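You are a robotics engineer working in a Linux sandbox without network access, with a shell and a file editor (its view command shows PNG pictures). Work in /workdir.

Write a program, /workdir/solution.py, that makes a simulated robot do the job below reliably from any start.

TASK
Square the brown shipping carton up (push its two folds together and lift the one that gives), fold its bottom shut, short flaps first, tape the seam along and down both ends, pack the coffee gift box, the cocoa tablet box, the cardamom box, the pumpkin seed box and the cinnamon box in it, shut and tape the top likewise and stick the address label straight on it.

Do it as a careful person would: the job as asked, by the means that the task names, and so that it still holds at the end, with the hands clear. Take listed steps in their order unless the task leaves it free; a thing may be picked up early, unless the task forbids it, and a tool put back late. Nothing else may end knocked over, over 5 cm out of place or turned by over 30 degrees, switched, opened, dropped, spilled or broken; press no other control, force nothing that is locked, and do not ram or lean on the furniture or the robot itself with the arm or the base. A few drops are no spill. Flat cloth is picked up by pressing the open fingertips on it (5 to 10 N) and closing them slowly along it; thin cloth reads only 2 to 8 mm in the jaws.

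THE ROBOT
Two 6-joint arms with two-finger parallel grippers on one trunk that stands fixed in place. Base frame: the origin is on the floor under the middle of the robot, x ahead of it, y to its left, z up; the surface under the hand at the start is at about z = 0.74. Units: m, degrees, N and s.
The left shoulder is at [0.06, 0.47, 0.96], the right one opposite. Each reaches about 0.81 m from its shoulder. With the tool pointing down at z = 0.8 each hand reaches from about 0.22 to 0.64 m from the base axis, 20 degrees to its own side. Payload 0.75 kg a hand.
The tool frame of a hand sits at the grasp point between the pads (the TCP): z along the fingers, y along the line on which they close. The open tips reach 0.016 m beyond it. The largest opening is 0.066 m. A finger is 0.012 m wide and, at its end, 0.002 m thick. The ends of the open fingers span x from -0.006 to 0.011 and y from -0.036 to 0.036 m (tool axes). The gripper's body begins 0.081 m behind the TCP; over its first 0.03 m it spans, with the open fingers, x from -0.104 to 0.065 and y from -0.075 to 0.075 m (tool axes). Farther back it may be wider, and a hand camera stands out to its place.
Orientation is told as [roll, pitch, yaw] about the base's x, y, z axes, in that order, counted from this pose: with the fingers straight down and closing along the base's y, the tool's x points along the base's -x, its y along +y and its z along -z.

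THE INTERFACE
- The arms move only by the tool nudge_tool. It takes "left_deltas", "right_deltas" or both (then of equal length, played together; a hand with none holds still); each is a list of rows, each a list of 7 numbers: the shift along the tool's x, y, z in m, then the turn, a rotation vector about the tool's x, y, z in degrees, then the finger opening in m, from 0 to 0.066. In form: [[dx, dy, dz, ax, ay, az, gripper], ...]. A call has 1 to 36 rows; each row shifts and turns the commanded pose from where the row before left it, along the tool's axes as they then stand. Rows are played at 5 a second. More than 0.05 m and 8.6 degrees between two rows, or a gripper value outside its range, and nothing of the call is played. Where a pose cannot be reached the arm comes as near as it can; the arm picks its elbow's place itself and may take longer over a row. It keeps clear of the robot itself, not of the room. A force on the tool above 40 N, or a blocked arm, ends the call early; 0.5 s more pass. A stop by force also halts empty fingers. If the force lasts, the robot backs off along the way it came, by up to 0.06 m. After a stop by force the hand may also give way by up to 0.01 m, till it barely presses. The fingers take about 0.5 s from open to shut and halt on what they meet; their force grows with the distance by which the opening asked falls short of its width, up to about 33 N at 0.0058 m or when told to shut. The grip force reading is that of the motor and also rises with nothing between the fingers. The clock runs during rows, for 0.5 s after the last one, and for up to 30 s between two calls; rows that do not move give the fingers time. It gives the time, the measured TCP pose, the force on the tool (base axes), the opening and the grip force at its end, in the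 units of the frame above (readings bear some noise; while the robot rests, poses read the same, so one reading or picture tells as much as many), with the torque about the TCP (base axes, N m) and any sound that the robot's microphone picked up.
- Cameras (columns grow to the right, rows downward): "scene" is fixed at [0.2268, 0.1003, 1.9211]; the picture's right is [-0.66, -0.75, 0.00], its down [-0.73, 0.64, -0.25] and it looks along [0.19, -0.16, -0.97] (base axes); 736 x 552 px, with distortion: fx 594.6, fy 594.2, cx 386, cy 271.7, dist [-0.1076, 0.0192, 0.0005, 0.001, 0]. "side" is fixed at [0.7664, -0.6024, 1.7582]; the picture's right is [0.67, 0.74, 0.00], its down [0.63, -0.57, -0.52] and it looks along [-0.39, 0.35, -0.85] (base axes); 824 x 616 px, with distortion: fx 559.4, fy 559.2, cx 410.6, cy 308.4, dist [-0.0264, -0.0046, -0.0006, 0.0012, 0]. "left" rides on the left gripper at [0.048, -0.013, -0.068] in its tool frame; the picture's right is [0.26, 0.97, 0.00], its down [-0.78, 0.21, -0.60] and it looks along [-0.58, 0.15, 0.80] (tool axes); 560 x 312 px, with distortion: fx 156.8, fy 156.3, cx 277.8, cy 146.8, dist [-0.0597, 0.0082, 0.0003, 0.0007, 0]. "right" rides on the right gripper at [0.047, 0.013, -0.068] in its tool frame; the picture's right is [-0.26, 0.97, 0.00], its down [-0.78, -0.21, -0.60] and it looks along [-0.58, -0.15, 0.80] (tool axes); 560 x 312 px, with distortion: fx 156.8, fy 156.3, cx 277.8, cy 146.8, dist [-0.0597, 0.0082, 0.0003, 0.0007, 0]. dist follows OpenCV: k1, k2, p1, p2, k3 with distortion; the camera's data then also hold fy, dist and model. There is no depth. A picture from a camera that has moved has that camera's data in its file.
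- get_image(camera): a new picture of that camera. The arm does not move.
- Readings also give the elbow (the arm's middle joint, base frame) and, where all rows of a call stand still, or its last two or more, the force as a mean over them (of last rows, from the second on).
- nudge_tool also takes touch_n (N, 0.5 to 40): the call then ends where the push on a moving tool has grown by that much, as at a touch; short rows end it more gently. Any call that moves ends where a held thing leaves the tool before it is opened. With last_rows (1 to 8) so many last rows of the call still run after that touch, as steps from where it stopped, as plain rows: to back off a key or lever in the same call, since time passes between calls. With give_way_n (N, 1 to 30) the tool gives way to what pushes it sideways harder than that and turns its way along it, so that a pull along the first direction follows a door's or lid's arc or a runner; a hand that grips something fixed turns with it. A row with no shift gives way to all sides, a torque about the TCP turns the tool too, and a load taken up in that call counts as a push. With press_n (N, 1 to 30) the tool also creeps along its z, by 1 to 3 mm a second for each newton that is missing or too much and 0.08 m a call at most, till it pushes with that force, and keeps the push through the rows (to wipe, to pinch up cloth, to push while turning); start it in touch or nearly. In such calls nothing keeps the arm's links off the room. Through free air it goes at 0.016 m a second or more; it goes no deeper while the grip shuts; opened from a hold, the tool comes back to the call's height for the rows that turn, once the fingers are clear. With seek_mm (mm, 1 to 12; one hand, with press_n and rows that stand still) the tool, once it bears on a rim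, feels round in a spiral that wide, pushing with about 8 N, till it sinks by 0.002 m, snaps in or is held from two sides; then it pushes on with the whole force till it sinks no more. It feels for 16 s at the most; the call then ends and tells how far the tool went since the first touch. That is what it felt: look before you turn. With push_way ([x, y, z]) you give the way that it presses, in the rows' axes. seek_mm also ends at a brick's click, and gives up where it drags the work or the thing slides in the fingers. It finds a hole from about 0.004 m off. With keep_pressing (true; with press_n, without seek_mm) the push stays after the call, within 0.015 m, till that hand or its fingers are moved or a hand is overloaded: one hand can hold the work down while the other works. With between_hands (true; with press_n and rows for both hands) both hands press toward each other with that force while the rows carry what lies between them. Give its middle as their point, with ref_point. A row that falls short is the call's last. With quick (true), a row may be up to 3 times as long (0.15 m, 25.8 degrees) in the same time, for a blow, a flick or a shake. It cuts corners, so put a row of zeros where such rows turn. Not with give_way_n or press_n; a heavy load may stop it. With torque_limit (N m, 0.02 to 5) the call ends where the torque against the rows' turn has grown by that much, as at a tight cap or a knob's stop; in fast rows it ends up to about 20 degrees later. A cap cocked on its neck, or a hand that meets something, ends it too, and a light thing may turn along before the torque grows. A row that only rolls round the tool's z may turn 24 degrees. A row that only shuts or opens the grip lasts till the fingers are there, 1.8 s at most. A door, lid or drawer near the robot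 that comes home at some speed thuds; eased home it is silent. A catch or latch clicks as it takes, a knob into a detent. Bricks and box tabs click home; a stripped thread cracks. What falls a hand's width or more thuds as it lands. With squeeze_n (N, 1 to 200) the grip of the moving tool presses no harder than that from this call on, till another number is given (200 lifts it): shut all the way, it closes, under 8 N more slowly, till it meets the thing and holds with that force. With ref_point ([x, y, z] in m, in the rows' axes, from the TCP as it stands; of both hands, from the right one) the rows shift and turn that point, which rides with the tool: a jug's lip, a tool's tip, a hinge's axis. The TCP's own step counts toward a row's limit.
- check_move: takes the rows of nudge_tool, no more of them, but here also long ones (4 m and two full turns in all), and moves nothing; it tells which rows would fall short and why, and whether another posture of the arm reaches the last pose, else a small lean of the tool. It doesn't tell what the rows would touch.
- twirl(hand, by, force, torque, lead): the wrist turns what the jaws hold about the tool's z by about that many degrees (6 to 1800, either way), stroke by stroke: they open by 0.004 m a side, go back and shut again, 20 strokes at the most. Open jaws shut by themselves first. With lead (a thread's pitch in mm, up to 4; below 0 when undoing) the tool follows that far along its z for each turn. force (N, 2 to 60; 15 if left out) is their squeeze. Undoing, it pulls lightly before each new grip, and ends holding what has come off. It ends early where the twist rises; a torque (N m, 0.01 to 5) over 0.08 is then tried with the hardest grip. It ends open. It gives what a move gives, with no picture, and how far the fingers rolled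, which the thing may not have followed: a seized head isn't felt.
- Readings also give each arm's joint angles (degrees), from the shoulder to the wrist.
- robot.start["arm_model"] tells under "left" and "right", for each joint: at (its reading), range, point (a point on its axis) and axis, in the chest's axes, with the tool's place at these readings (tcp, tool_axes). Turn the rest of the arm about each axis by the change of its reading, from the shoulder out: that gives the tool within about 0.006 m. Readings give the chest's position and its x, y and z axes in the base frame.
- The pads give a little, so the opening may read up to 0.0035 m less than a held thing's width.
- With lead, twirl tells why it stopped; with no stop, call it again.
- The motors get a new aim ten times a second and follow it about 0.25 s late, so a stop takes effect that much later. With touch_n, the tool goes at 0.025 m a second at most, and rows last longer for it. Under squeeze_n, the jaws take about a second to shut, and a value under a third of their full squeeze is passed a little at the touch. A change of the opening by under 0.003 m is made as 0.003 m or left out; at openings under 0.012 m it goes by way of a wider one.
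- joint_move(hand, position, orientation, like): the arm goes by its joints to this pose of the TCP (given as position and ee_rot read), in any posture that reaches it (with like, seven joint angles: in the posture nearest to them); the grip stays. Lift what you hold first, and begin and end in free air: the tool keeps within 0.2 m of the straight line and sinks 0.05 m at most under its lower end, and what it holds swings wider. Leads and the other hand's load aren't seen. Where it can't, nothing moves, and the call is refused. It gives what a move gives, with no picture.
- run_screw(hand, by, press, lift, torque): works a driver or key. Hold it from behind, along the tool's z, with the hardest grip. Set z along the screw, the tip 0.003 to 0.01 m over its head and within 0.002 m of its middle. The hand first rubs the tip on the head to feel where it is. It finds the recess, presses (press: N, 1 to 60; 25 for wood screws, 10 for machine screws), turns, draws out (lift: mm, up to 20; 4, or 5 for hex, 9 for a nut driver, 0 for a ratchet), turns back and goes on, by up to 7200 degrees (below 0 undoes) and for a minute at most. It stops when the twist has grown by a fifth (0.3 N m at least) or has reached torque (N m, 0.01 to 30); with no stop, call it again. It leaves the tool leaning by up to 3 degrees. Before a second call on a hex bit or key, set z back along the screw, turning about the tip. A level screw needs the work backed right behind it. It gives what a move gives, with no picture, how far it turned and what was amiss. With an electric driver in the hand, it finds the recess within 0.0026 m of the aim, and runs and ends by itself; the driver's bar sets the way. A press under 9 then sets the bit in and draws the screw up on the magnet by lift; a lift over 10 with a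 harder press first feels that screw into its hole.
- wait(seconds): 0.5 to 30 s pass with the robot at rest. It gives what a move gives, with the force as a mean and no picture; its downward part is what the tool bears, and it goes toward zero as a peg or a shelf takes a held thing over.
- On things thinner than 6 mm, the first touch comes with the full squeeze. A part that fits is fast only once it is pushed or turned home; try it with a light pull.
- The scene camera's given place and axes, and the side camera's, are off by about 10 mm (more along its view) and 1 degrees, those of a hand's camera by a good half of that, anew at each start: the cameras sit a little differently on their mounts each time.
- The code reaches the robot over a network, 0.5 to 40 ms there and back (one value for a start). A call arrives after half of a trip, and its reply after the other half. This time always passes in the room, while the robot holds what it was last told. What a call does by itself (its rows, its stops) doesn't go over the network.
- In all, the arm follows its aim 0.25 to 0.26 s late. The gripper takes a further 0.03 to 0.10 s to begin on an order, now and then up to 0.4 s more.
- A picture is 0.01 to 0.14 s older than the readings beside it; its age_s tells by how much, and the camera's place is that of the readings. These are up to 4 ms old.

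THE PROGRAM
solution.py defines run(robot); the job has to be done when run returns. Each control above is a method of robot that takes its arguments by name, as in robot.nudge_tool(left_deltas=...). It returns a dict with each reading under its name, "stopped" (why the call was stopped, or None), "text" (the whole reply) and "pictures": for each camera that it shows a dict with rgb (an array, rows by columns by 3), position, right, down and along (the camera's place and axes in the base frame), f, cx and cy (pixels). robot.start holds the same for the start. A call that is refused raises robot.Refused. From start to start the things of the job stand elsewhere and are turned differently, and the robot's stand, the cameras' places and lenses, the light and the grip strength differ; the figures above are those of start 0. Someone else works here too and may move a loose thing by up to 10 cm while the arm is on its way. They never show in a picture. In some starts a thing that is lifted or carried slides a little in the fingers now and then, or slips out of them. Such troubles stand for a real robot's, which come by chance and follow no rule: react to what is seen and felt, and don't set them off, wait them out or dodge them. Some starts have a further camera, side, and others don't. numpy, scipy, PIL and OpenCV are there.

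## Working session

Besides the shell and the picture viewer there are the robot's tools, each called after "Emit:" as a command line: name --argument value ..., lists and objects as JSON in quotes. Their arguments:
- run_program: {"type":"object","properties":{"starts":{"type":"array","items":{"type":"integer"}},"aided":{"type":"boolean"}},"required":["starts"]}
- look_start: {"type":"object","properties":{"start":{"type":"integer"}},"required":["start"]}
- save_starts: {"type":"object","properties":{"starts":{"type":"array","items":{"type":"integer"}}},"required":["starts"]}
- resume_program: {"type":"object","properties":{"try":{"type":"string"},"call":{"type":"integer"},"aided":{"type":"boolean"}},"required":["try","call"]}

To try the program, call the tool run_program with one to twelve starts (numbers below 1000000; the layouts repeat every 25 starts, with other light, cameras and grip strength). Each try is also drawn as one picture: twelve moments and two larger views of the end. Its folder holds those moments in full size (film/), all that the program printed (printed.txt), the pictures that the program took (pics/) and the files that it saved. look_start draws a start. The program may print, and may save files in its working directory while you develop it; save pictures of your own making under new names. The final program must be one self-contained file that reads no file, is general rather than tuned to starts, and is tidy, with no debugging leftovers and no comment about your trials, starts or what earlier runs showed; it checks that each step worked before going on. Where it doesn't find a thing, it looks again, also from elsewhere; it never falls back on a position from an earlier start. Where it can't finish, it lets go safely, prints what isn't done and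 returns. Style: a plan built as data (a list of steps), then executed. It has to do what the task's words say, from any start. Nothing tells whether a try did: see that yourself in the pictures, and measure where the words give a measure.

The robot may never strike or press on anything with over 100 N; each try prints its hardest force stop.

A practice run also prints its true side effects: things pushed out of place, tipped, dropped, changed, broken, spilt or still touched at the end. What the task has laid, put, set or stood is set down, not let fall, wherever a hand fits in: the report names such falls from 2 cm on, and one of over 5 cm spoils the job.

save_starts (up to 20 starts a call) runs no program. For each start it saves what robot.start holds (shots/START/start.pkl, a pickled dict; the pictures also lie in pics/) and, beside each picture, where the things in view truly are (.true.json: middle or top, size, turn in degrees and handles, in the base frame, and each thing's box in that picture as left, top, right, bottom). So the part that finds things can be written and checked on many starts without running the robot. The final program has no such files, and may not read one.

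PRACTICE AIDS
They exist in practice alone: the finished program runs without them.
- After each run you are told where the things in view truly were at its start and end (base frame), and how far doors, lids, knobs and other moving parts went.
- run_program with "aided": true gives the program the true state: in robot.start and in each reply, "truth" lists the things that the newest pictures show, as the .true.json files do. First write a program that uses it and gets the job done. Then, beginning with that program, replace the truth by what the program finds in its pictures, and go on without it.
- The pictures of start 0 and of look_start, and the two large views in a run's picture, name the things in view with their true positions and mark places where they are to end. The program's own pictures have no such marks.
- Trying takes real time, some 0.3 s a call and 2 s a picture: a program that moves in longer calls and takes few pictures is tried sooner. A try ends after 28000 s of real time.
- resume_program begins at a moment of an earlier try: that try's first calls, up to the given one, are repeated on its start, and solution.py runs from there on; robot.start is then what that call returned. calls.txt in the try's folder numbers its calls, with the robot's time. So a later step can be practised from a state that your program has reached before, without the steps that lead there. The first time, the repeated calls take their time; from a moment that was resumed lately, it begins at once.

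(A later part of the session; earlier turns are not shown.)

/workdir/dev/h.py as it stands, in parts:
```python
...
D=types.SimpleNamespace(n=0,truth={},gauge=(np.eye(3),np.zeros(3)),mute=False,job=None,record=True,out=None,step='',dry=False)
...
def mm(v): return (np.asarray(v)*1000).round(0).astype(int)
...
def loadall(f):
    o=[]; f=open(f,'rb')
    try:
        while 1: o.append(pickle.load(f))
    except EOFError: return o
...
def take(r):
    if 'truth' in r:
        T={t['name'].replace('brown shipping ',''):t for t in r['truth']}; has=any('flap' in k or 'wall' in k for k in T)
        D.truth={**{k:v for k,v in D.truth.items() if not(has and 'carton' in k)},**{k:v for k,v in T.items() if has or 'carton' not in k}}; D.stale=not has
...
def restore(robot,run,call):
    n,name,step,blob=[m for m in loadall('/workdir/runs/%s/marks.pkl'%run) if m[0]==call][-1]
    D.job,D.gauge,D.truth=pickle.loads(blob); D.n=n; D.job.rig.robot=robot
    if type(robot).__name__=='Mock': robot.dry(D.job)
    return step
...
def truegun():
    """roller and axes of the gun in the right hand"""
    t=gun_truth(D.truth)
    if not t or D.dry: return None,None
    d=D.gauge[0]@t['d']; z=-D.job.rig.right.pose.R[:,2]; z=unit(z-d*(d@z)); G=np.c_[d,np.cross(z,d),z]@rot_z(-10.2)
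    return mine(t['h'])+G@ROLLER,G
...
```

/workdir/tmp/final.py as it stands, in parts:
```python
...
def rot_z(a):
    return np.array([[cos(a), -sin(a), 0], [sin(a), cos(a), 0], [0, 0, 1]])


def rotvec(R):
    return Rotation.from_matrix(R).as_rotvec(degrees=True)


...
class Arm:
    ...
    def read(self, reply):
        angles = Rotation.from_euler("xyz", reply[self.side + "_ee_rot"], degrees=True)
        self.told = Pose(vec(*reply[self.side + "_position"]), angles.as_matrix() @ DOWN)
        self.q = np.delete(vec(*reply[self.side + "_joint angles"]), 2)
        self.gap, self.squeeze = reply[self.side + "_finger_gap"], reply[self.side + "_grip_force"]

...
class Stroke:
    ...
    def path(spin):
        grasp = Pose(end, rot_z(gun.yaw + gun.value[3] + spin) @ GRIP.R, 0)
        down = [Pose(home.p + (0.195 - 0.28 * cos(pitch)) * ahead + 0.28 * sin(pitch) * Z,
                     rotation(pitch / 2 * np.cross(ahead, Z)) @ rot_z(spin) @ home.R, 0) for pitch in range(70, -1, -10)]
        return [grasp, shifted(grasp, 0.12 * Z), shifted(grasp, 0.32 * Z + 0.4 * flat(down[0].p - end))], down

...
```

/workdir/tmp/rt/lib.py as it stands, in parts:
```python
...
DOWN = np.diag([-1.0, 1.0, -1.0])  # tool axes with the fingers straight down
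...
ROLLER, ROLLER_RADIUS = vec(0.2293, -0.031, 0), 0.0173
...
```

```bash
cd /workdir && cat src/c_sight.py
```

```text
# --------------------------------------------------------------------------- pictures

WORK_AREA = grid(np.arange(0.3, 0.72, 0.01), np.arange(-0.65, 0.65, 0.01), [TABLE])
WHITE = (0.11, -0.09)  # the tint that overexposed pixels have lost


def covers(blocks, eye, rays):
    """Whether each ray from the eye meets any of the blocks."""
    hit = np.zeros(len(rays), bool)
    for centre, inverse in zip(blocks[:, 0], np.linalg.inv(blocks[:, 1:])):
        start, way = ((eye - centre) @ inverse)[:, None], inverse.T @ rays.T + 1e-12
        one, other = (-1 - start) / way, (1 - start) / way
        hit |= np.maximum(np.minimum(one, other).max(0), 0) < np.maximum(one, other).min(0)
    return hit


class View:
    """One picture, its camera, and its colours told relative to the blue of the table."""

    def __init__(self, picture, arm, guesses):
        self.rgb = picture["rgb"].astype(np.float32)
        self.focal = vec(picture["f"], picture.get("fy", picture["f"]))
        self.centre = vec(picture["cx"], picture["cy"])
        self.dist = vec(*picture.get("dist", [0] * 5))
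        self.given = Pose(vec(*picture["position"]), np.array([picture["right"], picture["down"], picture["along"]]).T)
        self.arm, self.guesses = arm, guesses
        if arm:
            self.told, self.q, self.gap = arm.told, arm.q, arm.gap
            self.given = Pose((self.given.p - arm.told.p) @ arm.told.R, arm.told.R.T @ self.given.R)
        self.state = self.tool = self.eye = self.axes = self.colours = None
        self.shades = {}
        self.place()

    def place(self):
        """Put the camera where the guesses have it: the first moves it on its mount, the last with its hand."""
        state = np.concatenate([guess.value for guess in self.guesses])
        if not np.array_equal(state, self.state):
            self.state, self.eye, self.axes = state, self.given.p + state[:3], rotation(state[3:6]) @ self.given.R
            if self.arm:
                p, R, _ = self.arm.corrected(self.told, self.q)
                self.tool = Pose(p + state[-6:-3], rotation(state[-3:]) @ R)
                self.eye, self.axes = self.tool.p + self.tool.R @ self.eye, self.tool.R @ self.axes

    def project(self, points):
        local = (points - self.eye) @ self.axes
        x, y = np.clip(local[..., :2] / np.maximum(local[..., 2:], 1e-3), -3.5, 3.5).T
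        k1, k2, p1, p2, k3 = self.dist
        r = x * x + y * y
        radial = 1 + r * (k1 + r * (k2 + r * k3))
        return np.array([x * radial + 2 * p1 * x * y + p2 * (r + 2 * x * x),
                         y * radial + p1 * (r + 2 * y * y) + 2 * p2 * x * y]).T * self.focal + self.centre

    def rays(self, pixels):
        ideal = ((np.asarray(pixels, float) - self.centre) / self.focal).reshape(-1, 1, 2)
        plain = cv2.undistortPointsIter(ideal, np.eye(3), self.dist, None, None, (cv2.TERM_CRITERIA_COUNT, 20, 0))
        return np.insert(plain[:, 0], 2, 1, axis=1) @ self.axes.T

    def sample(self, image, pixels):
        """The image's values at pixels, given as an array of rows of points."""
        parts = [cv2.remap(image, np.float32(pixels[at:at + 30000]), None, cv2.INTER_LINEAR) for at in range(0, len(pixels), 30000)]
        return np.concatenate(parts) if parts else np.zeros(pixels.shape[:2] + image.shape[2:])

    def hide(self, blocks):
        """Note which pixels the blocks stand before."""
        height, width = self.rgb.shape[:2]
        pixels = grid(np.arange(2, height, 4), np.arange(2, width, 4))[:, ::-1]
        covered = covers(blocks, self.eye, self.rays(pixels)).reshape(len(range(2, height, 4)), -1)
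        clear = cv2.resize(np.float32(~covered), (width, height))
        clear[[0, -1]] = clear[:, [0, -1]] = 0
        self.shades["clear"] = cv2.erode(np.float32(clear > 0.5), np.ones((7, 7)))

    def shows(self, points):
        ahead = (points - self.eye) @ self.axes[:, 2] > 0.02
        return ahead & (self.sample(self.shades["clear"], self.project(points)[:, None])[:, 0] > 0.5)

    def balance(self, table=None):
        """Tell each pixel's log red and log blue over green and its light relative to the table's; returns these."""
        logs = np.log(cv2.GaussianBlur(self.rgb, (0, 0), 0.7) + 8)
        colours = np.dstack([logs[..., 0] - logs[..., 1], logs[..., 2] - logs[..., 1], logs.mean(2)])
        shown = WORK_AREA[self.shows(WORK_AREA)]
        if len(shown) > 100:
            seen = self.sample(colours, self.project(shown)[:, None])[:, 0]
            seen = seen[seen[:, 2] > np.percentile(seen[:, 2], 90) - 0.8]
            blueness = seen[:, 1] - seen[:, 0]
            if table is None:
                table = np.median(seen[blueness > np.percentile(blueness, 85) - 0.15], axis=0)
            alike = seen[np.linalg.norm(seen[:, :2] - table[:2], axis=1) < 0.12]
            if len(alike) > 30:
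                table = vec(*table[:2], np.median(alike[:, 2]))
        self.colours = np.float32(colours - table)
        glare = cv2.GaussianBlur(ramp(self.rgb.max(2), 238, 252) * ramp(self.rgb.min(2), 200, 230), (0, 0), 0.7)
        self.colours[..., :2] += glare[..., None] * (WHITE - self.colours[..., :2])
        return table

    def shade(self, name):
        """How much each pixel is of the named colour, from 0 to 1."""
        if name not in self.shades:
            self.shades[name] = 1 - self.shade(name[4:]) if name.startswith("not ") \
                else np.float32(COLOURS[name](*self.colours.transpose(2, 0, 1)))
        return self.shades[name]


COLOURS = {
    "table": lambda red, blue, light: (ramp(np.abs(red - blue + 0.04 + 0.05 * light), 0.2, 0.13) * ramp(np.abs(red + blue), 0.17, 0.09)
                                       * ramp(light, -1.4, -1.1)),
    "card": lambda red, blue, light: (ramp(red - blue, 0.3, 0.45) * ramp(red - blue, 1.6, 1.35) * ramp(red, -0.05, 0.05)
                                      * ramp(blue + 0.6 * red, 0.05, -0.05) * ramp(light, -1.5, -1.2)),
    "red": lambda red, blue, light: ramp(red + 0.6 * blue, 0.35, 0.55),
    "tape": lambda red, blue, light: ndimage.grey_closing(ramp(red - blue, 0.85, 1.15), 7),  # across its glints
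    "dark": lambda red, blue, light: ramp(light, -0.55, -0.85),
    "white": lambda red, blue, light: (np.maximum(ramp(light, -0.25, 0.05) * ramp(red - blue, 0.05, 0.11), ramp(light, 0.15, 0.24))
                                       * ramp(red - blue, 0.5, 0.42)),
}


class Shape(Guess):
    """A thing made of blocks, which follow from some numbers; the first three are x, y and yaw."""

    def __init__(self, build, colours, value, spread):
        super().__init__(value, spread)
        self.build, self.colours, self.built = build, colours, (None, None)

    @property
    def blocks(self):
        if self.built[0] != tuple(self.value):
            self.built = tuple(self.value), self.build(*self.value)
        return self.built[1]

    @property
    def centre(self):
        return flat(self.value)

    @property
    def yaw(self):
        return self.value[2]

    def outline(self, view, spacing=0.008):
        """A function that gives points along its outline in the view; their tangents, and the way outward."""
        blocks, index, local, along = self.blocks, [], [], []
        for number, lengths in enumerate(np.linalg.norm(blocks[:, 1:], axis=2)):
            for axis, count in enumerate((2 * lengths / spacing).astype(int)):
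                for corner in ((1, 1), (1, -1), (-1, 1), (-1, -1)):
                    local += [(1, *corner[:axis], (2 * k + 1) / count - 1, *corner[axis:]) for k in range(count)]
                index += [number] * 4 * count
                along += [axis + 1] * 4 * count
        index, local = np.array(index), np.array(local)
        points, tangents = np.einsum("nk,nkd->nd", local, blocks[index]), blocks[index, along]
        rays = points - view.eye
        aside = np.cross(rays, tangents)
        aside /= np.linalg.norm(aside, axis=1)[:, None]
        hair = aside * np.linalg.norm(rays, axis=1)[:, None] * 0.4 / view.focal[0]
        this, that = covers(blocks, view.eye, rays + hair), covers(blocks, view.eye, rays - hair)
        keep = (this != that) & view.shows(points)
        index, local = index[keep], local[keep]
        return (lambda: np.einsum("nk,nkd->nd", local, self.blocks[index]), tangents[keep],
                np.where(this[:, None], -aside, aside)[keep])


class Fingers:
    """The outline of the open fingers in their own hand's camera, the nearer finger first."""
    colours = ("dark", "not dark")
    CORNERS = np.array([[(0.0143, 0.0415, -0.009), (0.0084, 0.0325, TIP), (-0.0028, 0.033, TIP), (-0.017, 0.0368, -0.024)],
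                        [(0.0155, -0.0352, -0.009), (0.008, -0.0325, TIP), (-0.0024, -0.033, TIP), (-0.0016, -0.0267, -0.024)]])

    def outline(self, view):
        corners, steps = self.CORNERS * (1, view.arm.sign, 1), np.r_[0:0.9:12j, 1.25:1.75:4j, 2.08:2.99:14j]
        tangents = np.diff(corners, axis=1)[:, steps.astype(int)]
        points = corners[:, steps.astype(int)] + tangents * (steps % 1)[:, None]
        outward = points - corners.mean(1, keepdims=True)
        return (lambda: view.tool.p + points.reshape(-1, 3) @ view.tool.R.T,
                tangents.reshape(-1, 3) @ view.tool.R.T, outward.reshape(-1, 3) @ view.tool.R.T)


class Sighting:
    """The places where a view shows the edges of a shape, looked for within reach pixels of its outline."""

    def __init__(self, view, shape, reach):
        view.place()
        self.view, self.shape = view, shape
        self.points, tangents, outward = shape.outline(view)
        self.found = np.zeros(len(tangents), bool)
        self.normals = self.places = np.zeros((0, 2))
        if len(tangents):
            pixels, ahead, beside = (view.project(self.points() + 0.002 * way) for way in (0, tangents, outward))
            normals = (ahead - pixels)[:, ::-1] * (1, -1)
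            normals *= (np.sign((normals * (beside - pixels)).sum(1)) / (np.linalg.norm(normals, axis=1) + 1e-12))[:, None]
            self.look_along(pixels, normals, reach)

    def look_along(self, pixels, normals, reach):
        view, offsets = self.view, np.arange(-reach - 5, reach + 5.1, 0.5)
        lines = pixels[:, None] + offsets[:, None] * normals[:, None]
        inside, outside = (ndimage.uniform_filter1d(view.sample(view.shade(name), lines), 5, axis=1)
                           for name in self.shape.colours)
        merit = inside[:, 5:-15] * outside[:, 16:-4] * (1 - 0.5 * outside[:, 5:-15])
        best = np.argmax(merit * (1 - 0.25 * np.abs(offsets[10:-10]) / reach)
                         + 0.1 * (outside[:, 12:-8] - outside[:, 8:-12]), axis=1)
        places = pixels + offsets[best + 10, None] * normals
        for _ in range(2):
            profile = view.sample(view.rgb, places[:, None] + np.arange(-3, 3.1, 0.5)[:, None] * normals[:, None])
            profile -= profile[:, -2:].mean(1, keepdims=True)
            contrast = profile[:, :2].mean(1)
            share = np.einsum("nkc,nc->nk", profile, contrast) / ((contrast ** 2).sum(1)[:, None] + 1)
            places += (0.5 * np.clip(share, 0, 1).sum(1, keepdims=True) - 3.25) * normals
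        self.found = (merit[np.arange(len(best)), best] > 0.45) & (np.linalg.norm(contrast, axis=1) > 12)
        self.normals, self.places = normals[self.found], places[self.found]

    def misses(self):
        """By how many pixels the outline lies outside the edges found for it."""
        self.view.place()
        return ((self.view.project(self.points()[self.found]) - self.places) * self.normals).sum(1)


def fit(pairs, guesses, reaches):
    """Adjust the guesses till, for each pair of view and shape, the outline lies on the edges; returns the sightings."""
    columns = [(guess, k) for guess in guesses for k in np.flatnonzero(guess.spread)]
    spread = vec(*(guess.spread[k] for guess, k in columns))
    for reach in reaches:
        sightings = [Sighting(view, shape, reach) for view, shape in pairs]
        for scale in (reach / 3, reach / 6):
            misses = [sighting.misses() for sighting in sightings]
            slopes = [np.zeros((len(part), len(columns))) for part in misses]
            for column, (guess, k) in enumerate(columns):
                guess.value[k] += 0.01 * guess.spread[k]
                for sighting, part, slope in zip(sightings, misses, slopes):
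                    if len(part) and (guess is sighting.shape or guess in sighting.view.guesses):
                        slope[:, column] = (sighting.misses() - part) / 0.01
                guess.value[k] -= 0.01 * guess.spread[k]
            misses, slopes = np.concatenate(misses), np.vstack(slopes)
            drift, step = vec(*(guess.value[k] - guess.prior[k] for guess, k in columns)) / spread, 0 * spread
            for _ in range(5):
                weighted = slopes.T / (1 + ((misses + slopes @ step) / max(scale, 0.5)) ** 2) / max(reach / 4, 1) ** 2
                step = -np.linalg.solve(weighted @ slopes + np.eye(len(columns)), weighted @ misses + drift)
            for (guess, k), change in zip(columns, step * spread):
                guess.value[k] += change
    return sightings


def match(sightings):
    """The share of the outline in sight that lies on edges."""
    return sum((np.abs(s.misses()) < 1.2).sum() for s in sightings) / (sum(len(s.found) for s in sightings) + 4)


def laid(points, places):
    """For each place (x, y, yaw) the points turned and shifted to it."""
    spots = (points[:, 0] + 1j * points[:, 1]) * np.exp(1j * np.radians(places[:, 2:])) + places[:, :1] + 1j * places[:, 1:2]
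    return np.dstack([spots.real, spots.imag, np.broadcast_to(points[:, 2], spots.shape)])


def evidence(view, name, points):
    """How much the view has the colour at rows of points, on average for each row; hidden points count as a third."""
    clear = view.shades["clear"]
    return view.sample(view.shade(name) * clear + (1 - clear) / 3 - 1 / 3, view.project(points)).mean(1) + 1 / 3


def likelihoods(view, shape, places, grain):
    """For each place, how well the colours on both sides of the shape's outline suit its standing there."""
    shown, view.shades["clear"] = view.shades["clear"], np.ones_like(view.shades["clear"])
    points, _, outward = shape.outline(view)
    view.shades["clear"] = shown
    every = max(len(outward) // 40, 1)
    return sum(evidence(view, name, laid(((points() + way * grain * outward - shape.centre) @ rot_z(shape.yaw))[::every], places))
               for name, way in zip(shape.colours, (-1, 1))) / 2


class Eyes:
    """Takes pictures and keeps what is known of the cameras."""

    def __init__(self, rig):
        self.rig = rig
        self.scene = Guess([0] * 6, [0.008, 0.008, 0.012, 0.7, 0.7, 0.7])
        self.tables = {}  # the table's colour in each camera

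    def look(self, camera="scene"):
        return self.view(camera, self.rig.call("get_image", camera=camera)["pictures"][camera])

    def view(self, camera, picture):
        own = self.rig.arms.get(camera)
        slack = Guess([0] * 6, [0.0007] * 3 + [0.12] * 3)
        view = View(picture, own, [own.mount, own.offsets, own.seat, slack] if own else [self.scene])
        view.hide(np.vstack([arm.blocks(arm.q, arm.gap)[np.r_[:6, 11] if arm is own else slice(None)]
                             for arm in self.rig.arms.values()]))
        self.tables[camera] = view.balance(self.tables.get(camera))
        return view
```

```bash
cd /workdir && cat dev/h.py && cat tmp/ev_fall.py
```

```text
"""development harness: builds src into one module, logs, records replies, checkpoints the job"""
import sys,glob,pickle,os,copy,types,time,json,traceback
_src=''.join(open(f).read() for f in sorted(glob.glob('/workdir/src/*.py')))
_path='/workdir/tmp/lib_%d.py'%os.getpid() if os.getcwd()=='/workdir' else os.path.abspath('lib.py')
if os.getcwd()!='/workdir': open(_path,'w').write(_src)
else:
    import linecache; linecache.cache[_path]=(len(_src),None,_src.splitlines(True),_path)
lib=types.ModuleType('lib'); sys.modules['lib']=lib; exec(compile(_src,_path,'exec'),lib.__dict__)
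from lib import *
sys.path.insert(0,'/workdir/dev')
from truth import carton_truth,gun_truth
np.set_printoptions(precision=4,suppress=True,linewidth=200)
D=types.SimpleNamespace(n=0,truth={},gauge=(np.eye(3),np.zeros(3)),mute=False,job=None,record=True,out=None,step='',dry=False)
def log(*a):
    if D.out: print(*a,file=D.out); return
    with open('log.txt','a') as f: print(*a,file=f)
lib.log=log; lib.DRY=False
def mm(v): return (np.asarray(v)*1000).round(0).astype(int)
lib.mm=mm
def loadall(f):
    o=[]; f=open(f,'rb')
    try:
        while 1: o.append(pickle.load(f))
    except EOFError: return o
def pack(r):
    r=dict(r); r['pictures']={k:{**p,'rgb':cv2.imencode('.png',p['rgb'])[1]} for k,p in r.get('pictures',{}).items()}; return r
def unpack(r):
    r=dict(r); r['pictures']={k:{**p,'rgb':cv2.imdecode(p['rgb'],1)} for k,p in r.get('pictures',{}).items()}; return r
def take(r):
    if 'truth' in r:
        T={t['name'].replace('brown shipping ',''):t for t in r['truth']}; has=any('flap' in k or 'wall' in k for k in T)
        D.truth={**{k:v for k,v in D.truth.items() if not(has and 'carton' in k)},**{k:v for k,v in T.items() if has or 'carton' not in k}}; D.stale=not has
_call=Rig.call
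def call(s,name,**kw):
    D.n+=1; k=len(s.sounds)
    try: r=_call(s,name,**kw)
    except s.robot.Refused as e:
        log('REFUSED',D.n,name,str(e)[:100])
        if D.record: pickle.dump((D.n,name,None),open('replies.pkl','ab'))
        raise
    take(r)
    if 'left_position' in r: D.F=[vec(*r[k+'_contact_force']).round().astype(int) for k in SIDES]
    if D.record: pickle.dump((D.n,name,pack(r)),open('replies.pkl','ab'))
    if r.get('stopped'): log('STOP',D.n,r['stopped'][:90])
    if [x for x in s.sounds[k:] if not(D.mute and x=='rip')]: log('SND',D.n,*s.sounds[k:])
    if 'out of reach' in r['text']: log('REACH',D.n)
    return r
Rig.call=call
Rig.__getstate__=lambda s:{k:v for k,v in s.__dict__.items() if k!='robot'}
def mark(name,step=None):
    if D.record: pickle.dump((D.n,name,step,pickle.dumps((D.job,D.gauge,D.truth))),open('marks.pkl','ab'))
    log('MARK',D.n,name)
lib.mark=mark
def restore(robot,run,call):
    n,name,step,blob=[m for m in loadall('/workdir/runs/%s/marks.pkl'%run) if m[0]==call][-1]
    D.job,D.gauge,D.truth=pickle.loads(blob); D.n=n; D.job.rig.robot=robot
    if type(robot).__name__=='Mock': robot.dry(D.job)
    return step
def setgauge():
    C=carton_truth(D.truth); c=D.job.carton
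    if C: R=rot_z(c.yaw-yaw_of(C['R'][:,0])); D.gauge=R,c.centre-R@flat(C['t'])
def mine(p): return D.gauge[0]@vec(*p)+D.gauge[1]
def ct():
    C=carton_truth(D.truth)
    if C: C.update(R=D.gauge[0]@C['R'],t=mine(C['t']),c=mine(C['c']))
    return C
def angles(tag=''):
    if D.dry: return
    C=ct()
    if not C: return log(tag,D.n,'no truth')
    R=C['R']; up=abs(R[2,0])>.7
    log(tag,D.n,'STALE'*getattr(D,'stale',0),'th=%.0f'%C['th'],'c' if up else 'o',mm(C['c' if up else 't']),'yaw=%.1f'%yaw_of(R[:,1 if up else 0]),'tilt=%.0f'%np.degrees(np.arccos(abs(R[2,0 if up else 2]))),'roll=%.0f'%np.degrees(np.arccos(-R[2,0])),*['%s=%.0f'%(k,v) for k,v in sorted(C['fl'].items(),key=lambda kv:kv[0][::-1]) if abs(v)>3],'lag',*[mm(a.lag) for a in D.job.rig.arms.values()])
lib.angles=angles
def forces(tag=''): log(tag,D.n,*[x for a,F in zip(D.job.rig.arms.values(),D.F) for x in('|',mm(a.tips),'lag',mm(a.lag),'F',F)])
lib.forces=forces
def snap(cam,tag=''):
    r=D.job.rig.call('get_image',camera=cam); cv2.imwrite('im%03d_%s_%s.png'%(D.n,tag,cam),r['pictures'][cam]['rgb'][:,:,::-1])
lib.snap=snap
def stepname(step):
    f=getattr(step,'func',step); k=getattr(step,'keywords',{})
    return f.__name__+('_'+k['name'][:4] if 'name' in k else '')
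def logged(step,key,skip=None):
    def go(job,*a):
        if skip and skip(key): return
        name=stepname(step); mark(name,key); t0=time.process_time()
        try: step(job,*a)
        except Trouble as e: log('TROUBLE',D.n,name,e); angles('at'); D.troubles+=1; raise
        except Exception: log('CRASH',D.n,traceback.format_exc()[-700:]); D.troubles+=99; raise
        if name=='survey': setgauge(); calib(job)
        angles('done %.0fs'%(time.process_time()-t0))
        if name==D.upto: mark('end',key and (key[0],key[1]+1)); raise Halt()
    return go
class Halt(BaseException): pass
def drive(robot,source=None,upto=None,most=3):
    """run PLAN from its start or from the mark source=(run, call); gives up after so many troubles"""
    D.upto=upto; D.troubles=0; first=[(0,0)]
    if source: first[0]=restore(robot,*source); job=D.job
    else: job=D.job=Job(robot); take(robot.start); D.record and pickle.dump((0,'start',pack(robot.start)),open('replies.pkl','ab'))
    lib.PLAN=[(n,[logged(st,(i,j),lambda key:key<first[0]) for j,st in enumerate(steps)]) for i,(n,steps) in enumerate(PLAN)]
    lib.survey=lib.PLAN[0][1][0]; rv=logged(review,None); lg=logged(let_go,None)
    def again(job): first[0]=(0,0) if not source else (first[0][0],0); rv(job)
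    def leave(job):
        lg(job)
        if D.troubles>=most: raise Halt()
    lib.review=again; lib.let_go=leave; lib.print=lambda *a:(print(*a),log('PRINT',*a))
    try: log('PRINT','The carton is done' if all(carry_out(job,steps) for _,steps in lib.PLAN) else 'Not done')
    except Halt: pass
class Replay:
    """gives back the recorded replies of a run"""
    class Refused(Exception): pass
    def __init__(s,run,call=0):
        s.R={n:(name,r) for n,name,r in loadall('/workdir/runs/%s/replies.pkl'%run)}; s.start=unpack(s.R[0][1]) if 0 in s.R else None; s.n=call; D.record=False; D.out=sys.stdout; D.n=call
    def __getattr__(s,name):
        def f(**kw):
            s.n+=1
            while s.R[s.n][0]!=name: s.n+=1
            if s.R[s.n][1] is None: raise s.Refused()
            return unpack(s.R[s.n][1])
        return f
def montage(ims,cols,name='m',scale=1):
    h=max(i.shape[0] for i in ims); w=max(i.shape[1] for i in ims); ims=list(ims)+[np.zeros((1,1,3),np.uint8)]*(-len(ims)%cols)
    P=[cv2.copyMakeBorder(np.uint8(i),0,h-i.shape[0],0,w-i.shape[1],0) for i in ims]
    M=np.vstack([np.hstack(P[i:i+cols]) for i in range(0,len(P),cols)])
    cv2.imwrite('/workdir/tmp/%s.png'%name,cv2.resize(M,None,fx=scale,fy=scale,interpolation=cv2.INTER_AREA)[:,:,::-1])
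def draw(V,S,k=1):
    im=cv2.resize(np.uint8(V.rgb),None,fx=k,fy=k,interpolation=cv2.INTER_CUBIC); V.place()
    for sh in S:
        e=Sighting(V,sh,3)
        if not len(e.found): continue
        ok=np.zeros(len(e.found),bool); ok[e.found]=np.abs(e.misses())<1.2
        for p,o in zip(V.project(e.points()),ok): cv2.circle(im,tuple(((p+.5)*k).astype(int)),int(k>1),(0,255,0) if o else (255,0,255),-1)
    return im
lib.draw=draw
def calib(job):
    o=[]
    for n,sh in job.loose.items():
        t=D.truth.get(n) or D.truth.get('red '+n)
        if t:
            p=mine(t['handles'][0] if 'gun' in n else t['centre']); o.append('%s %s %.1f'%(n[:4],mm(sh.value[:2]-p[:2]),wrap(sh.yaw-t['yaw']-(0 if 'gun' in n else 90)-yaw_of(D.gauge[0][:,0]),180)))
    log('  gauge',mm(mine((.45,0,0))-vec(.45,0,0))[:2],'%.2f'%yaw_of(D.gauge[0][:,0]),'edge %.3f'%job.near_edge,*o)
    for a in job.rig.arms.values(): log('  ',a.side,a.offsets.value.round(1),mm(a.seat.value[:3]),a.seat.value[3:5].round(1),mm(a.mount.value[:3]))
def report(job,shape,views,sightings):
    C=ct(); v=shape.value; e=''
    if C:
        up=abs(C['R'][2,0])>.7; e='err %s yaw %.1f th %.1f'%(mm(v[:2]-C['c' if up else 't'][:2]),wrap(v[2]-yaw_of(C['R'][:,1 if up else 0]),180),v[3]-C['th'])
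    log('  seen',D.n,mm(v[:2]),v[2:].round(0).astype(int),e,'match',*['%.2f'%match([s]) for s in sightings])
    if D.record: cv2.imwrite('fit%03d.jpg'%D.n,np.vstack([cv2.resize(draw(views[0],[shape]),(560,420))]+[draw(V,[shape]) for V in views[1:]])[:,:,::-1])
lib.report=report
def seen(job,name,view):
    sh=job.loose[name]; t=D.truth.get(name) or D.truth.get('red '+name); e=''
    if t: p=mine(t['handles'][0] if 'gun' in name else t['centre']); e='err %s %.1f'%(mm(sh.value[:2]-p[:2]),wrap(sh.yaw-t['yaw']-(0 if 'gun' in name else 90)-yaw_of(D.gauge[0][:,0]),180))
    log('  over',D.n,name[:4],mm(sh.value[:2]),'%.0f'%sh.yaw,e)
    if D.record: cv2.imwrite('fit%03d.jpg'%D.n,draw(view,[sh],2)[:,:,::-1])
lib.seen=seen
def confirmed(job,name,view,merit):
    if merit<.7 or view.arm: log('  confirm',D.n,name[:4],'hand' if view.arm else 'scene','%.2f'%merit)
lib.confirmed=confirmed
def keep(view):
    if D.record: cv2.imwrite('tape%03d.jpg'%D.n,np.uint8(view.rgb)[:,:,::-1])
lib.keep=keep
def truegun():
    """roller and axes of the gun in the right hand"""
    t=gun_truth(D.truth)
    if not t or D.dry: return None,None
    d=D.gauge[0]@t['d']; z=-D.job.rig.right.pose.R[:,2]; z=unit(z-d*(d@z)); G=np.c_[d,np.cross(z,d),z]@rot_z(-10.2)
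    return mine(t['h'])+G@ROLLER,G
def inhand(tag=''):
    r,G=truegun(); a=D.job.rig.right; P=a.pose
    if r is not None: log(tag,D.n,'roller in hand',mm((r-P.p)@P.R),'turn',rotvec(P.R.T@G@DOWN@rot_z(180)).round(1),'gap',a.gap,'lag',mm(a.lag),a.q.round(0).astype(int))
lib.inhand=inhand
def rolled(tag,want):
    r,G=truegun(); C=ct(); a=D.job.rig.right; site=D.job.site
    if r is None or not C: return
    t=heading(yaw_of(C['R'][:,1])); t=t*np.sign(t@site.along); M=np.array([t,np.cross(t,Z),Z]); x=-G[:,0]
    log(tag,D.n,'want',mm(want[:2]),want[2],'true',mm(M@(r-C['c'])),'al %.0f'%np.degrees(np.arctan2(x[2],x@t)),'ax',np.degrees(M@G[:,2])[[0,2]].round().astype(int),'lag',mm(M@a.lag),'slid',mm(M@(C['c']-site.centre))[:2],'%.1f'%wrap(yaw_of(t)-site.yaw),'fl',*['%.0f'%v for k,v in sorted(C['fl'].items()) if k[0] in 'fb' and v>20],'rips',D.job.rig.sounds.count('rip'))
lib.rolled=rolled; D.mute=True
def boxlog(name,arm,tag):
    if D.dry: return
    t=D.truth.get(name); C=ct(); site=D.job.site; M=np.array([site.along,site.across,Z]); o=[]
    if t:
        c=mine(t['centre']); P=arm.pose
        o=['hand',mm((c-P.p)@P.R),'tilt',t.get('tilt')]+(['at',mm(M@(c-site.centre-FLOOR*Z)),'yaw %.0f'%wrap(t['yaw']-90+yaw_of(D.gauge[0][:,0])-site.yaw,180)] if tag!='lifted' else [])
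    if C and tag not in('lifted','over'): o+=['slid',mm(M@(C['c']-site.centre))[:2],*['%s=%.0f'%(k,v) for k,v in C['fl'].items() if k[1]=='t' and abs(v)>3]]
    log('  ',name[:4],tag,D.n,*o,'lag',mm(M@arm.lag),'gap',arm.gap)
lib.boxlog=boxlog
def labellog(tag):
    if D.dry: return
    t=D.truth.get('address label'); f=D.truth.get('label feeder'); a=D.job.rig.left; site=D.job.site; M=np.array([site.along,site.across,Z])
    if t: c=mine(t['centre']); log('  label',tag,D.n,'hand',mm((c-a.tips)@a.pose.R),'site',mm(M@(c-site.at(0,0,LONG_HINGE))),'yaw',t['yaw'],'tilt',t['tilt'],'z',t['foot_top_z'],'size',t['size'],'feeder',f and (mm(f['centre'][:2]),f['yaw']),'gap',a.gap,'lag',mm(a.lag),mm(D.job.rig.right.lag))
    else: log('  label',tag,'unseen')
lib.labellog=labellog
exec(open('/workdir/dev/clash.py').read())
def views_at(run,call,count=3):
    """job and the last pictures up to that call, offline"""
    run=os.path.basename(glob.glob('/workdir/runs/%s*'%run)[0]); D.record=False; D.out=sys.stdout
    n0=max(m[0] for m in loadall('/workdir/runs/%s/marks.pkl'%run) if m[0]<call); restore(None,run,n0); job=D.job
    RR=[x for x in loadall('/workdir/runs/%s/replies.pkl'%run) if n0<x[0]<=call and x[2]]; want=[n for n,k,r in RR if k=='get_image'][-count:]; V=[]
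    for n,k,r in RR:
        take(r)
        if 'left_position' in r:
            for a in job.rig.arms.values(): a.read(r)
        if n in want: (cam,p),=unpack(r)['pictures'].items(); V.append(job.eyes.view(cam,p))
    return job,V
def trueshape():
    C=ct(); up=C['R'][2,0]; e='b' if up<0 else 't'; yaw=yaw_of(C['R'][:,1]*(1 if up<0 else -1)); o='fbrl' if up<0 else 'fblr'
    return Site(flat(C['c']),yaw,ON_FLAPS if up<0 else ON_BOTTOM,C['th'] if up<0 else 180-C['th']),[C['fl'].get(w+e,0) for w in o]
def wedgelog():
    if D.dry: return
    C=ct(); site=D.job.site; a=D.job.rig.right
    if not C: return
    t=heading(yaw_of(C['R'][:,1])); t=t*np.sign(t@site.along); M=np.array([t,np.cross(t,Z),Z])
    log('   right tips',mm(M@(a.tips-C['c'])-SHORT_HINGE*Z),'lag',mm(M@a.lag),'slid',mm(M@(C['c']-site.centre))[:2],'%.1f'%wrap(yaw_of(t)-site.yaw))
lib.wedgelog=wedgelog

def guntruth():
    t=D.truth.get('red tape gun')
    if not t: return 'unseen'
    g=gun_truth(D.truth); return 'h %s yaw %.0f pitch %.0f tilt %s'%(mm(mine(g['h'])),yaw_of(g['d']),np.degrees(np.arcsin(g['d'][2])),t['tilt'])
def gunlog(tag):
    if D.dry: return
    a=D.job.rig.right; t=D.truth.get('red tape gun')
    log('   gun',tag,D.n,guntruth(),'handle in hand',t and mm((mine(t['handles'][0])-a.pose.p)@a.pose.R),'gap',a.gap,'lag',mm(a.lag),'q5 %.0f'%a.q[5])
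lib.gunlog=gunlog
def fallenlog(job,name,view,shapes,merits):
    sh=shapes[np.argmax(merits)]; t=D.truth.get(name)
    log('  fallen',D.n,np.round(merits,2),mm(sh.value[:2]),'%.0f'%sh.yaw,sh.value[3:],'| true',guntruth() if 'gun' in name else t and (mm(mine(t['centre'])),t['yaw'],t['tilt']))
    if D.record: cv2.imwrite('fit%03d.jpg'%D.n,draw(view,[sh])[:,:,::-1])
lib.fallenlog=fallenlog
exec(open('/workdir/dev/h.py').read())
ims=[]
for run,call in (('122_start1',55),('122_start3',57),('122_start4',54),('122_start9',54),('121_start3014',425),('121_start3020',454),('121_start3023',402)):
    job,V=views_at(run,call,1)
    if 'start30' in run:
        for n in list(job.loose):
            if n in BOXES: del job.loose[n]
    job.eyes.look=lambda c='scene':V[0]; t=time.time()
    g,m=fallen(job,'tape gun',[on_table(fallen_gun,*r) for r in GUN_RESTS],'red')
    c=V[0].project(g.blocks[-1,:1])[0].astype(int); im=cv2.copyMakeBorder(draw(V[0],[g],2),200,200,200,200,0); ims.append(im[2*c[1]:2*c[1]+400,2*c[0]:2*c[0]+400])
montage(ims,4)
```

```bash
cd /workdir && for r in 121_start3014 121_start3020 121_start3023; do d=$(ls -d runs/$r*); echo == $d; grep -n "MARK.*put_gun_back" $d/log.txt; awk '/MARK.*put_gun_back/{c++} c==2' $d/log.txt | head -8 | cut -c1-200; done; cat tools/gunhand.py; grep -l "left the tool" runs/*/log.txt | wc -l; grep "left the tool" runs/*/log.txt | cut -c1-150 | tail -30
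```

```text
== runs/121_start3014
98:MARK 169 put_gun_back
268:MARK 412 put_gun_back
MARK 412 put_gun_back
STOP 417 stopped in row 34 (right hand): the held thing left the tool; the commanded pose is now th
SND 417 thud thud
over 421 roller in hand [ 171   -2 -139] turn [-23.4  16.3 128.8] gap 0.0 lag [-1 -1 -1] [ -19   28  103   71  109 -161]
TROUBLE 421 put_gun_back the tape gun has slipped from the fingers
at 421  th=92 c [414 -47 792] yaw=-22.7 tilt=0 roll=180 fb=90 lb=90 bt=90 ft=90 lt=90 rt=90 lag [-4 -2  2] [-1 -1 -1]
PRINT Trouble: the tape gun has slipped from the fingers
MARK 421 let_go
== runs/121_start3020
100:MARK 169 put_gun_back
286:MARK 442 put_gun_back
MARK 442 put_gun_back
STOP 445 stopped in row 17 (right hand): the held thing left the tool; the commanded pose is now th
SND 445 thud
over 450 roller in hand [ 202 -107  -41] turn [ 94.  -31.  134.5] gap 0.0 lag [0 0 1] [ -14   27  105   80  103 -161]
TROUBLE 450 put_gun_back the tape gun has slipped from the fingers
at 450  th=92 c [415 -56 792] yaw=-23.5 tilt=0 roll=180 fb=90 lb=90 bt=90 ft=90 lt=90 rt=90 lag [-1 -2 -2] [0 0 1]
PRINT Trouble: the tape gun has slipped from the fingers
MARK 450 let_go
== runs/121_start3023
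100:MARK 167 put_gun_back
267:MARK 390 put_gun_back
MARK 390 put_gun_back
STOP 395 stopped in row 33 (right hand): the held thing left the tool; the commanded pose is now th
SND 395 thud
over 398 roller in hand [168 -73  34] turn [ -0.9   0.6 138.1] gap 0.0 lag [ 0 -1 -1] [ -27   27  104   70  110 -161]
TROUBLE 398 put_gun_back the tape gun has slipped from the fingers
at 398  th=92 c [415 -68 792] yaw=-10.9 tilt=0 roll=180 fb=90 ft=90 lt=90 rt=90 lag [-3 -2 -1] [ 0 -1 -1]
PRINT Trouble: the tape gun has slipped from the fingers
MARK 398 let_go
"""python tools/gunhand.py run from to: the gun in the hand, call by call"""
import sys
exec(open('/workdir/dev/h.py').read())
run,a,b=sys.argv[1],int(sys.argv[2]),int(sys.argv[3])
D.record=False; D.out=sys.stdout
restore(None,run,max(m[0] for m in loadall('/workdir/runs/%s/marks.pkl'%run) if m[0]<a)); job=D.job
for n,k,r in loadall('/workdir/runs/%s/replies.pkl'%run):
    if not r or n>b or n<a-30: continue
    take(r)
    if 'left_position' not in r: continue
    for arm in job.rig.arms.values(): arm.read(r)
    if n<a: continue
    ro,G=truegun(); P=job.rig.right.pose; C=ct(); site=job.site; M=np.array([site.along,site.across,Z])
    if ro is None: continue
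    print(n,k[:5],'hand',mm((ro-P.p)@P.R),'turn',rotvec(P.R.T@G@DOWN@rot_z(180)).round().astype(int),'gap',job.rig.right.gap,'roller',mm(M@(ro-site.centre)-Z*site.level),'tcp',mm(M@(P.p-site.centre))[:2],'z',np.degrees(M@P.R[:,2])[[0,2]].round().astype(int),*( ['slid',mm(M@(C['c']-site.centre))[:2],'%.0f'%wrap(yaw_of(C['R'][:,1])-site.yaw,180),*['%.0f'%v for k_,v in sorted(C['fl'].items()) if k_[0] in 'fb' and v>20]] if C else []),'L',mm(M@(job.rig.left.tips-site.centre)-Z*site.level),*re.findall(r'heard: (.*)',r['text']),(r.get('stopped') or '')[:40])
10
runs/032_start0/log.txt:STOP 59 stopped in row 2 (right hand): the held thing left the tool; the commanded pose is now the measured one
runs/032_start0/log.txt:STOP 68 stopped in row 3 (right hand): the held thing left the tool; the commanded pose is now the measured one
runs/054_start0/log.txt:STOP 179 stopped in row 4 (left hand): the held thing left the tool; the commanded pose is now the 
runs/090_start4/log.txt:STOP 220 stopped in row 5 (left hand): the held thing left the tool; the commanded pose is now the 
runs/109_start5/log.txt:STOP 453 stopped in row 16 (right hand): the held thing left the tool; the commanded pose is now th
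runs/111_start3/log.txt:STOP 237 stopped in row 5 (left hand): the held thing left the tool; the commanded pose is now the 
runs/116_start4/log.txt:STOP 137 stopped in row 9 (right hand): the held thing left the tool; the commanded pose is now the
runs/121_start3014/log.txt:STOP 417 stopped in row 34 (right hand): the held thing left the tool; the commanded pose is now th
runs/121_start3016/log.txt:STOP 224 stopped in row 6 (left hand): the held thing left the tool; the commanded pose is now the 
runs/121_start3020/log.txt:STOP 253 stopped in row 6 (left hand): the held thing left the tool; the commanded pose is now the 
runs/121_start3020/log.txt:STOP 445 stopped in row 17 (right hand): the held thing left the tool; the commanded pose is now th
runs/121_start3023/log.txt:STOP 395 stopped in row 33 (right hand): the held thing left the tool; the commanded pose is now th
```

```bash
cd /workdir && cat > tmp/ev_slip.py <<'EOF'
exec(open('/workdir/dev/h.py').read())
D.record=False; D.out=sys.stdout
for d in sorted(glob.glob('/workdir/runs/121_*'))+glob.glob('/workdir/runs/109_start5*'):
    run=os.path.basename(d); M=loadall(d+'/marks.pkl'); R=loadall(d+'/replies.pkl')
    for i,m in enumerate(M):
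        if m[1]!='put_gun_back': continue
        restore(None,run,m[0]); job=D.job; end=M[i+1][0] if i+1<len(M) else 10**9; o=[]
        for n,k,r in R:
            if not r or n<m[0]-1 or n>end: continue
            take(r)
            if 'left_position' not in r: continue
            for a in job.rig.arms.values(): a.read(r)
            ro,G=truegun(); P=job.rig.right.pose
            if ro is None or n<m[0]: continue
            tcp=(P.p-(ro-G@ROLLER))@G
            o.append('%s%s'%('!' if 'left the tool' in (r.get('stopped') or '') else '', ','.join(map(str,mm(tcp)[[0,2]]))+'/%d'%rotvec(P.R.T@G@DOWN@rot_z(180))[1]))
            sq=job.rig.right.squeeze if len(o)==1 else sq
        print(run[4:],m[0],'sq %.0f'%sq,' '.join(o[:9]))
EOF
python tmp/ev_slip.py; cat dev/truth.py | sed -n '/def gun_truth/,$p'
```

```text
start3003 169 sq 32 44,5/-1 43,5/-1 47,6/-1 49,3/-1 48,3/0 49,6/0 48,6/0 49,6/-1 44,-3/0
start3003 420 sq 32 47,4/2 47,5/1 50,6/2 50,4/1 50,2/1 50,6/1 51,6/1 46,-2/1 44,-1/0
start3004 183 sq 33 47,0/-2 46,1/-2 46,2/-1 46,1/-1 47,1/-1 46,1/-1 46,1/-1 46,1/-2 44,-3/1
start3004 406 sq 33 50,3/2 50,3/2 50,4/2 50,4/2 50,4/2 50,4/2 50,4/2 47,-1/1 46,-1/0
start3006 172 sq 30 43,4/-1 44,4/-1 44,4/-1 43,3/-2 43,6/-1 42,0/-2 43,0/-1 43,1/-1 40,-2/-1
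start3006 402 sq 29 45,2/0 44,2/0 44,4/0 43,3/-1 43,5/0 42,0/-1 42,0/-1 42,0/-1 39,-3/-2
start3009 184 sq 24 42,2/-1 42,3/-1 42,4/-1 43,1/-1 43,0/-1 42,3/-1 42,3/-1 39,-2/1 37,-1/0
start3009 452 sq 24 43,3/2 43,3/2 44,4/1 44,2/1 44,1/1 43,3/1 43,3/1 43,3/1 43,4/1
start3010 171 sq 29 44,10/1 44,10/1 45,10/1 41,7/2 41,6/2 42,10/2 42,9/2 42,10/2 42,10/3
start3010 427 sq 29 45,5/0 45,6/0 45,6/0 46,3/0 46,2/0 47,6/0 47,6/0 46,7/0 44,-1/2
start3014 169 sq 23 39,3/-2 38,3/-1 39,3/-1 36,0/0 36,-1/0 36,2/1 36,2/1 36,2/1 33,-3/1
start3014 412 sq 23 42,3/2 41,3/2 41,4/0 41,1/0 42,0/0 !285,-168/20 282,-160/16 281,-159/16 282,-165/15
start3015 168 sq 33 47,1/0 47,1/0 47,2/0 47,1/0 48,0/0 46,2/0 46,2/0 46,2/0 43,-2/0
start3015 417 sq 33 46,1/-2 46,1/-2 47,3/-2 47,1/-2 46,1/-2 46,2/-2 45,2/-2 43,-1/0 43,-1/0
start3015 496 sq 33 41,1/0 40,2/0 42,2/0 42,1/-1 42,0/0 41,2/0 41,2/0 41,2/0 41,2/0
start3015 579 sq 32 47,2/1 47,2/1 48,2/0 48,1/0 48,0/0 47,2/0 47,2/0 44,-2/0 43,-2/0
start3015 660 sq 33 45,1/-1 45,1/-2 46,2/-2 41,1/-2 42,-1/-2 40,1/-2 41,1/-1 41,1/-2 41,1/-2
start3016 169 sq 21 38,4/-2 38,3/-3 40,5/-2 40,4/-2 39,5/-3 39,1/-3 39,2/-3 39,1/-3 35,-3/0
start3016 425 sq 21 40,3/2 40,3/2 41,5/0 42,4/0 40,5/-3 39,2/-3 39,2/-3 36,-3/1 35,-3/0
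start3018 168 sq 30 45,1/-1 45,1/-1 46,2/-2 46,0/-2 46,-1/-1 46,2/-1 46,2/-2 44,-3/0 43,-2/0
start3018 410 sq 30 49,3/2 48,3/1 48,4/0 49,2/0 48,1/0 49,4/1 49,4/1 49,4/1 49,4/1
start3020 169 sq 34 47,2/-3 47,1/-3 47,1/-3 48,0/-3 48,-2/-3 41,2/-4 40,2/-4 39,-2/1 37,-2/0
start3020 442 sq 33 44,1/0 45,1/0 45,2/0 !428,6/0 430,3/0 513,-1/1 336,205/-31 336,204/-31 335,205/-30
start3022 165 sq 33 46,-3/-1 46,-3/-1 46,-3/-2 46,-4/-2 46,-4/-1 46,-1/-1 45,-1/-1 45,-1/-1 45,-2/-1
start3022 413 sq 33 49,3/3 49,2/3 49,3/2 46,1/2 46,1/1 45,3/2 46,3/2 46,3/2 46,3/2
start3023 167 sq 21 31,2/-4 32,1/-4 30,3/-4 32,2/-2 32,1/-3 31,1/-2 31,1/-2 30,1/-2 31,1/-2
start3023 390 sq 21 42,3/0 41,3/0 40,5/-1 41,3/-1 41,4/-2 !421,-3/5 405,33/0 404,34/0 403,32/0
start5 448 sq 21 38,3/2 38,3/2 36,2/0 36,2/0 36,2/-1 !145,78/6 409,-43/9 416,-45/9 422,-48/9
def gun_truth(T):
    t=T.get('red tape gun')
    if not t: return None
    c=np.array(t['centre']); h=np.array(t['handles'][0]); return dict(c=c,h=h,d=(c-h)/np.linalg.norm(c-h),tilt=t['tilt'],yaw=t['yaw'],z=t['foot_top_z'])
```

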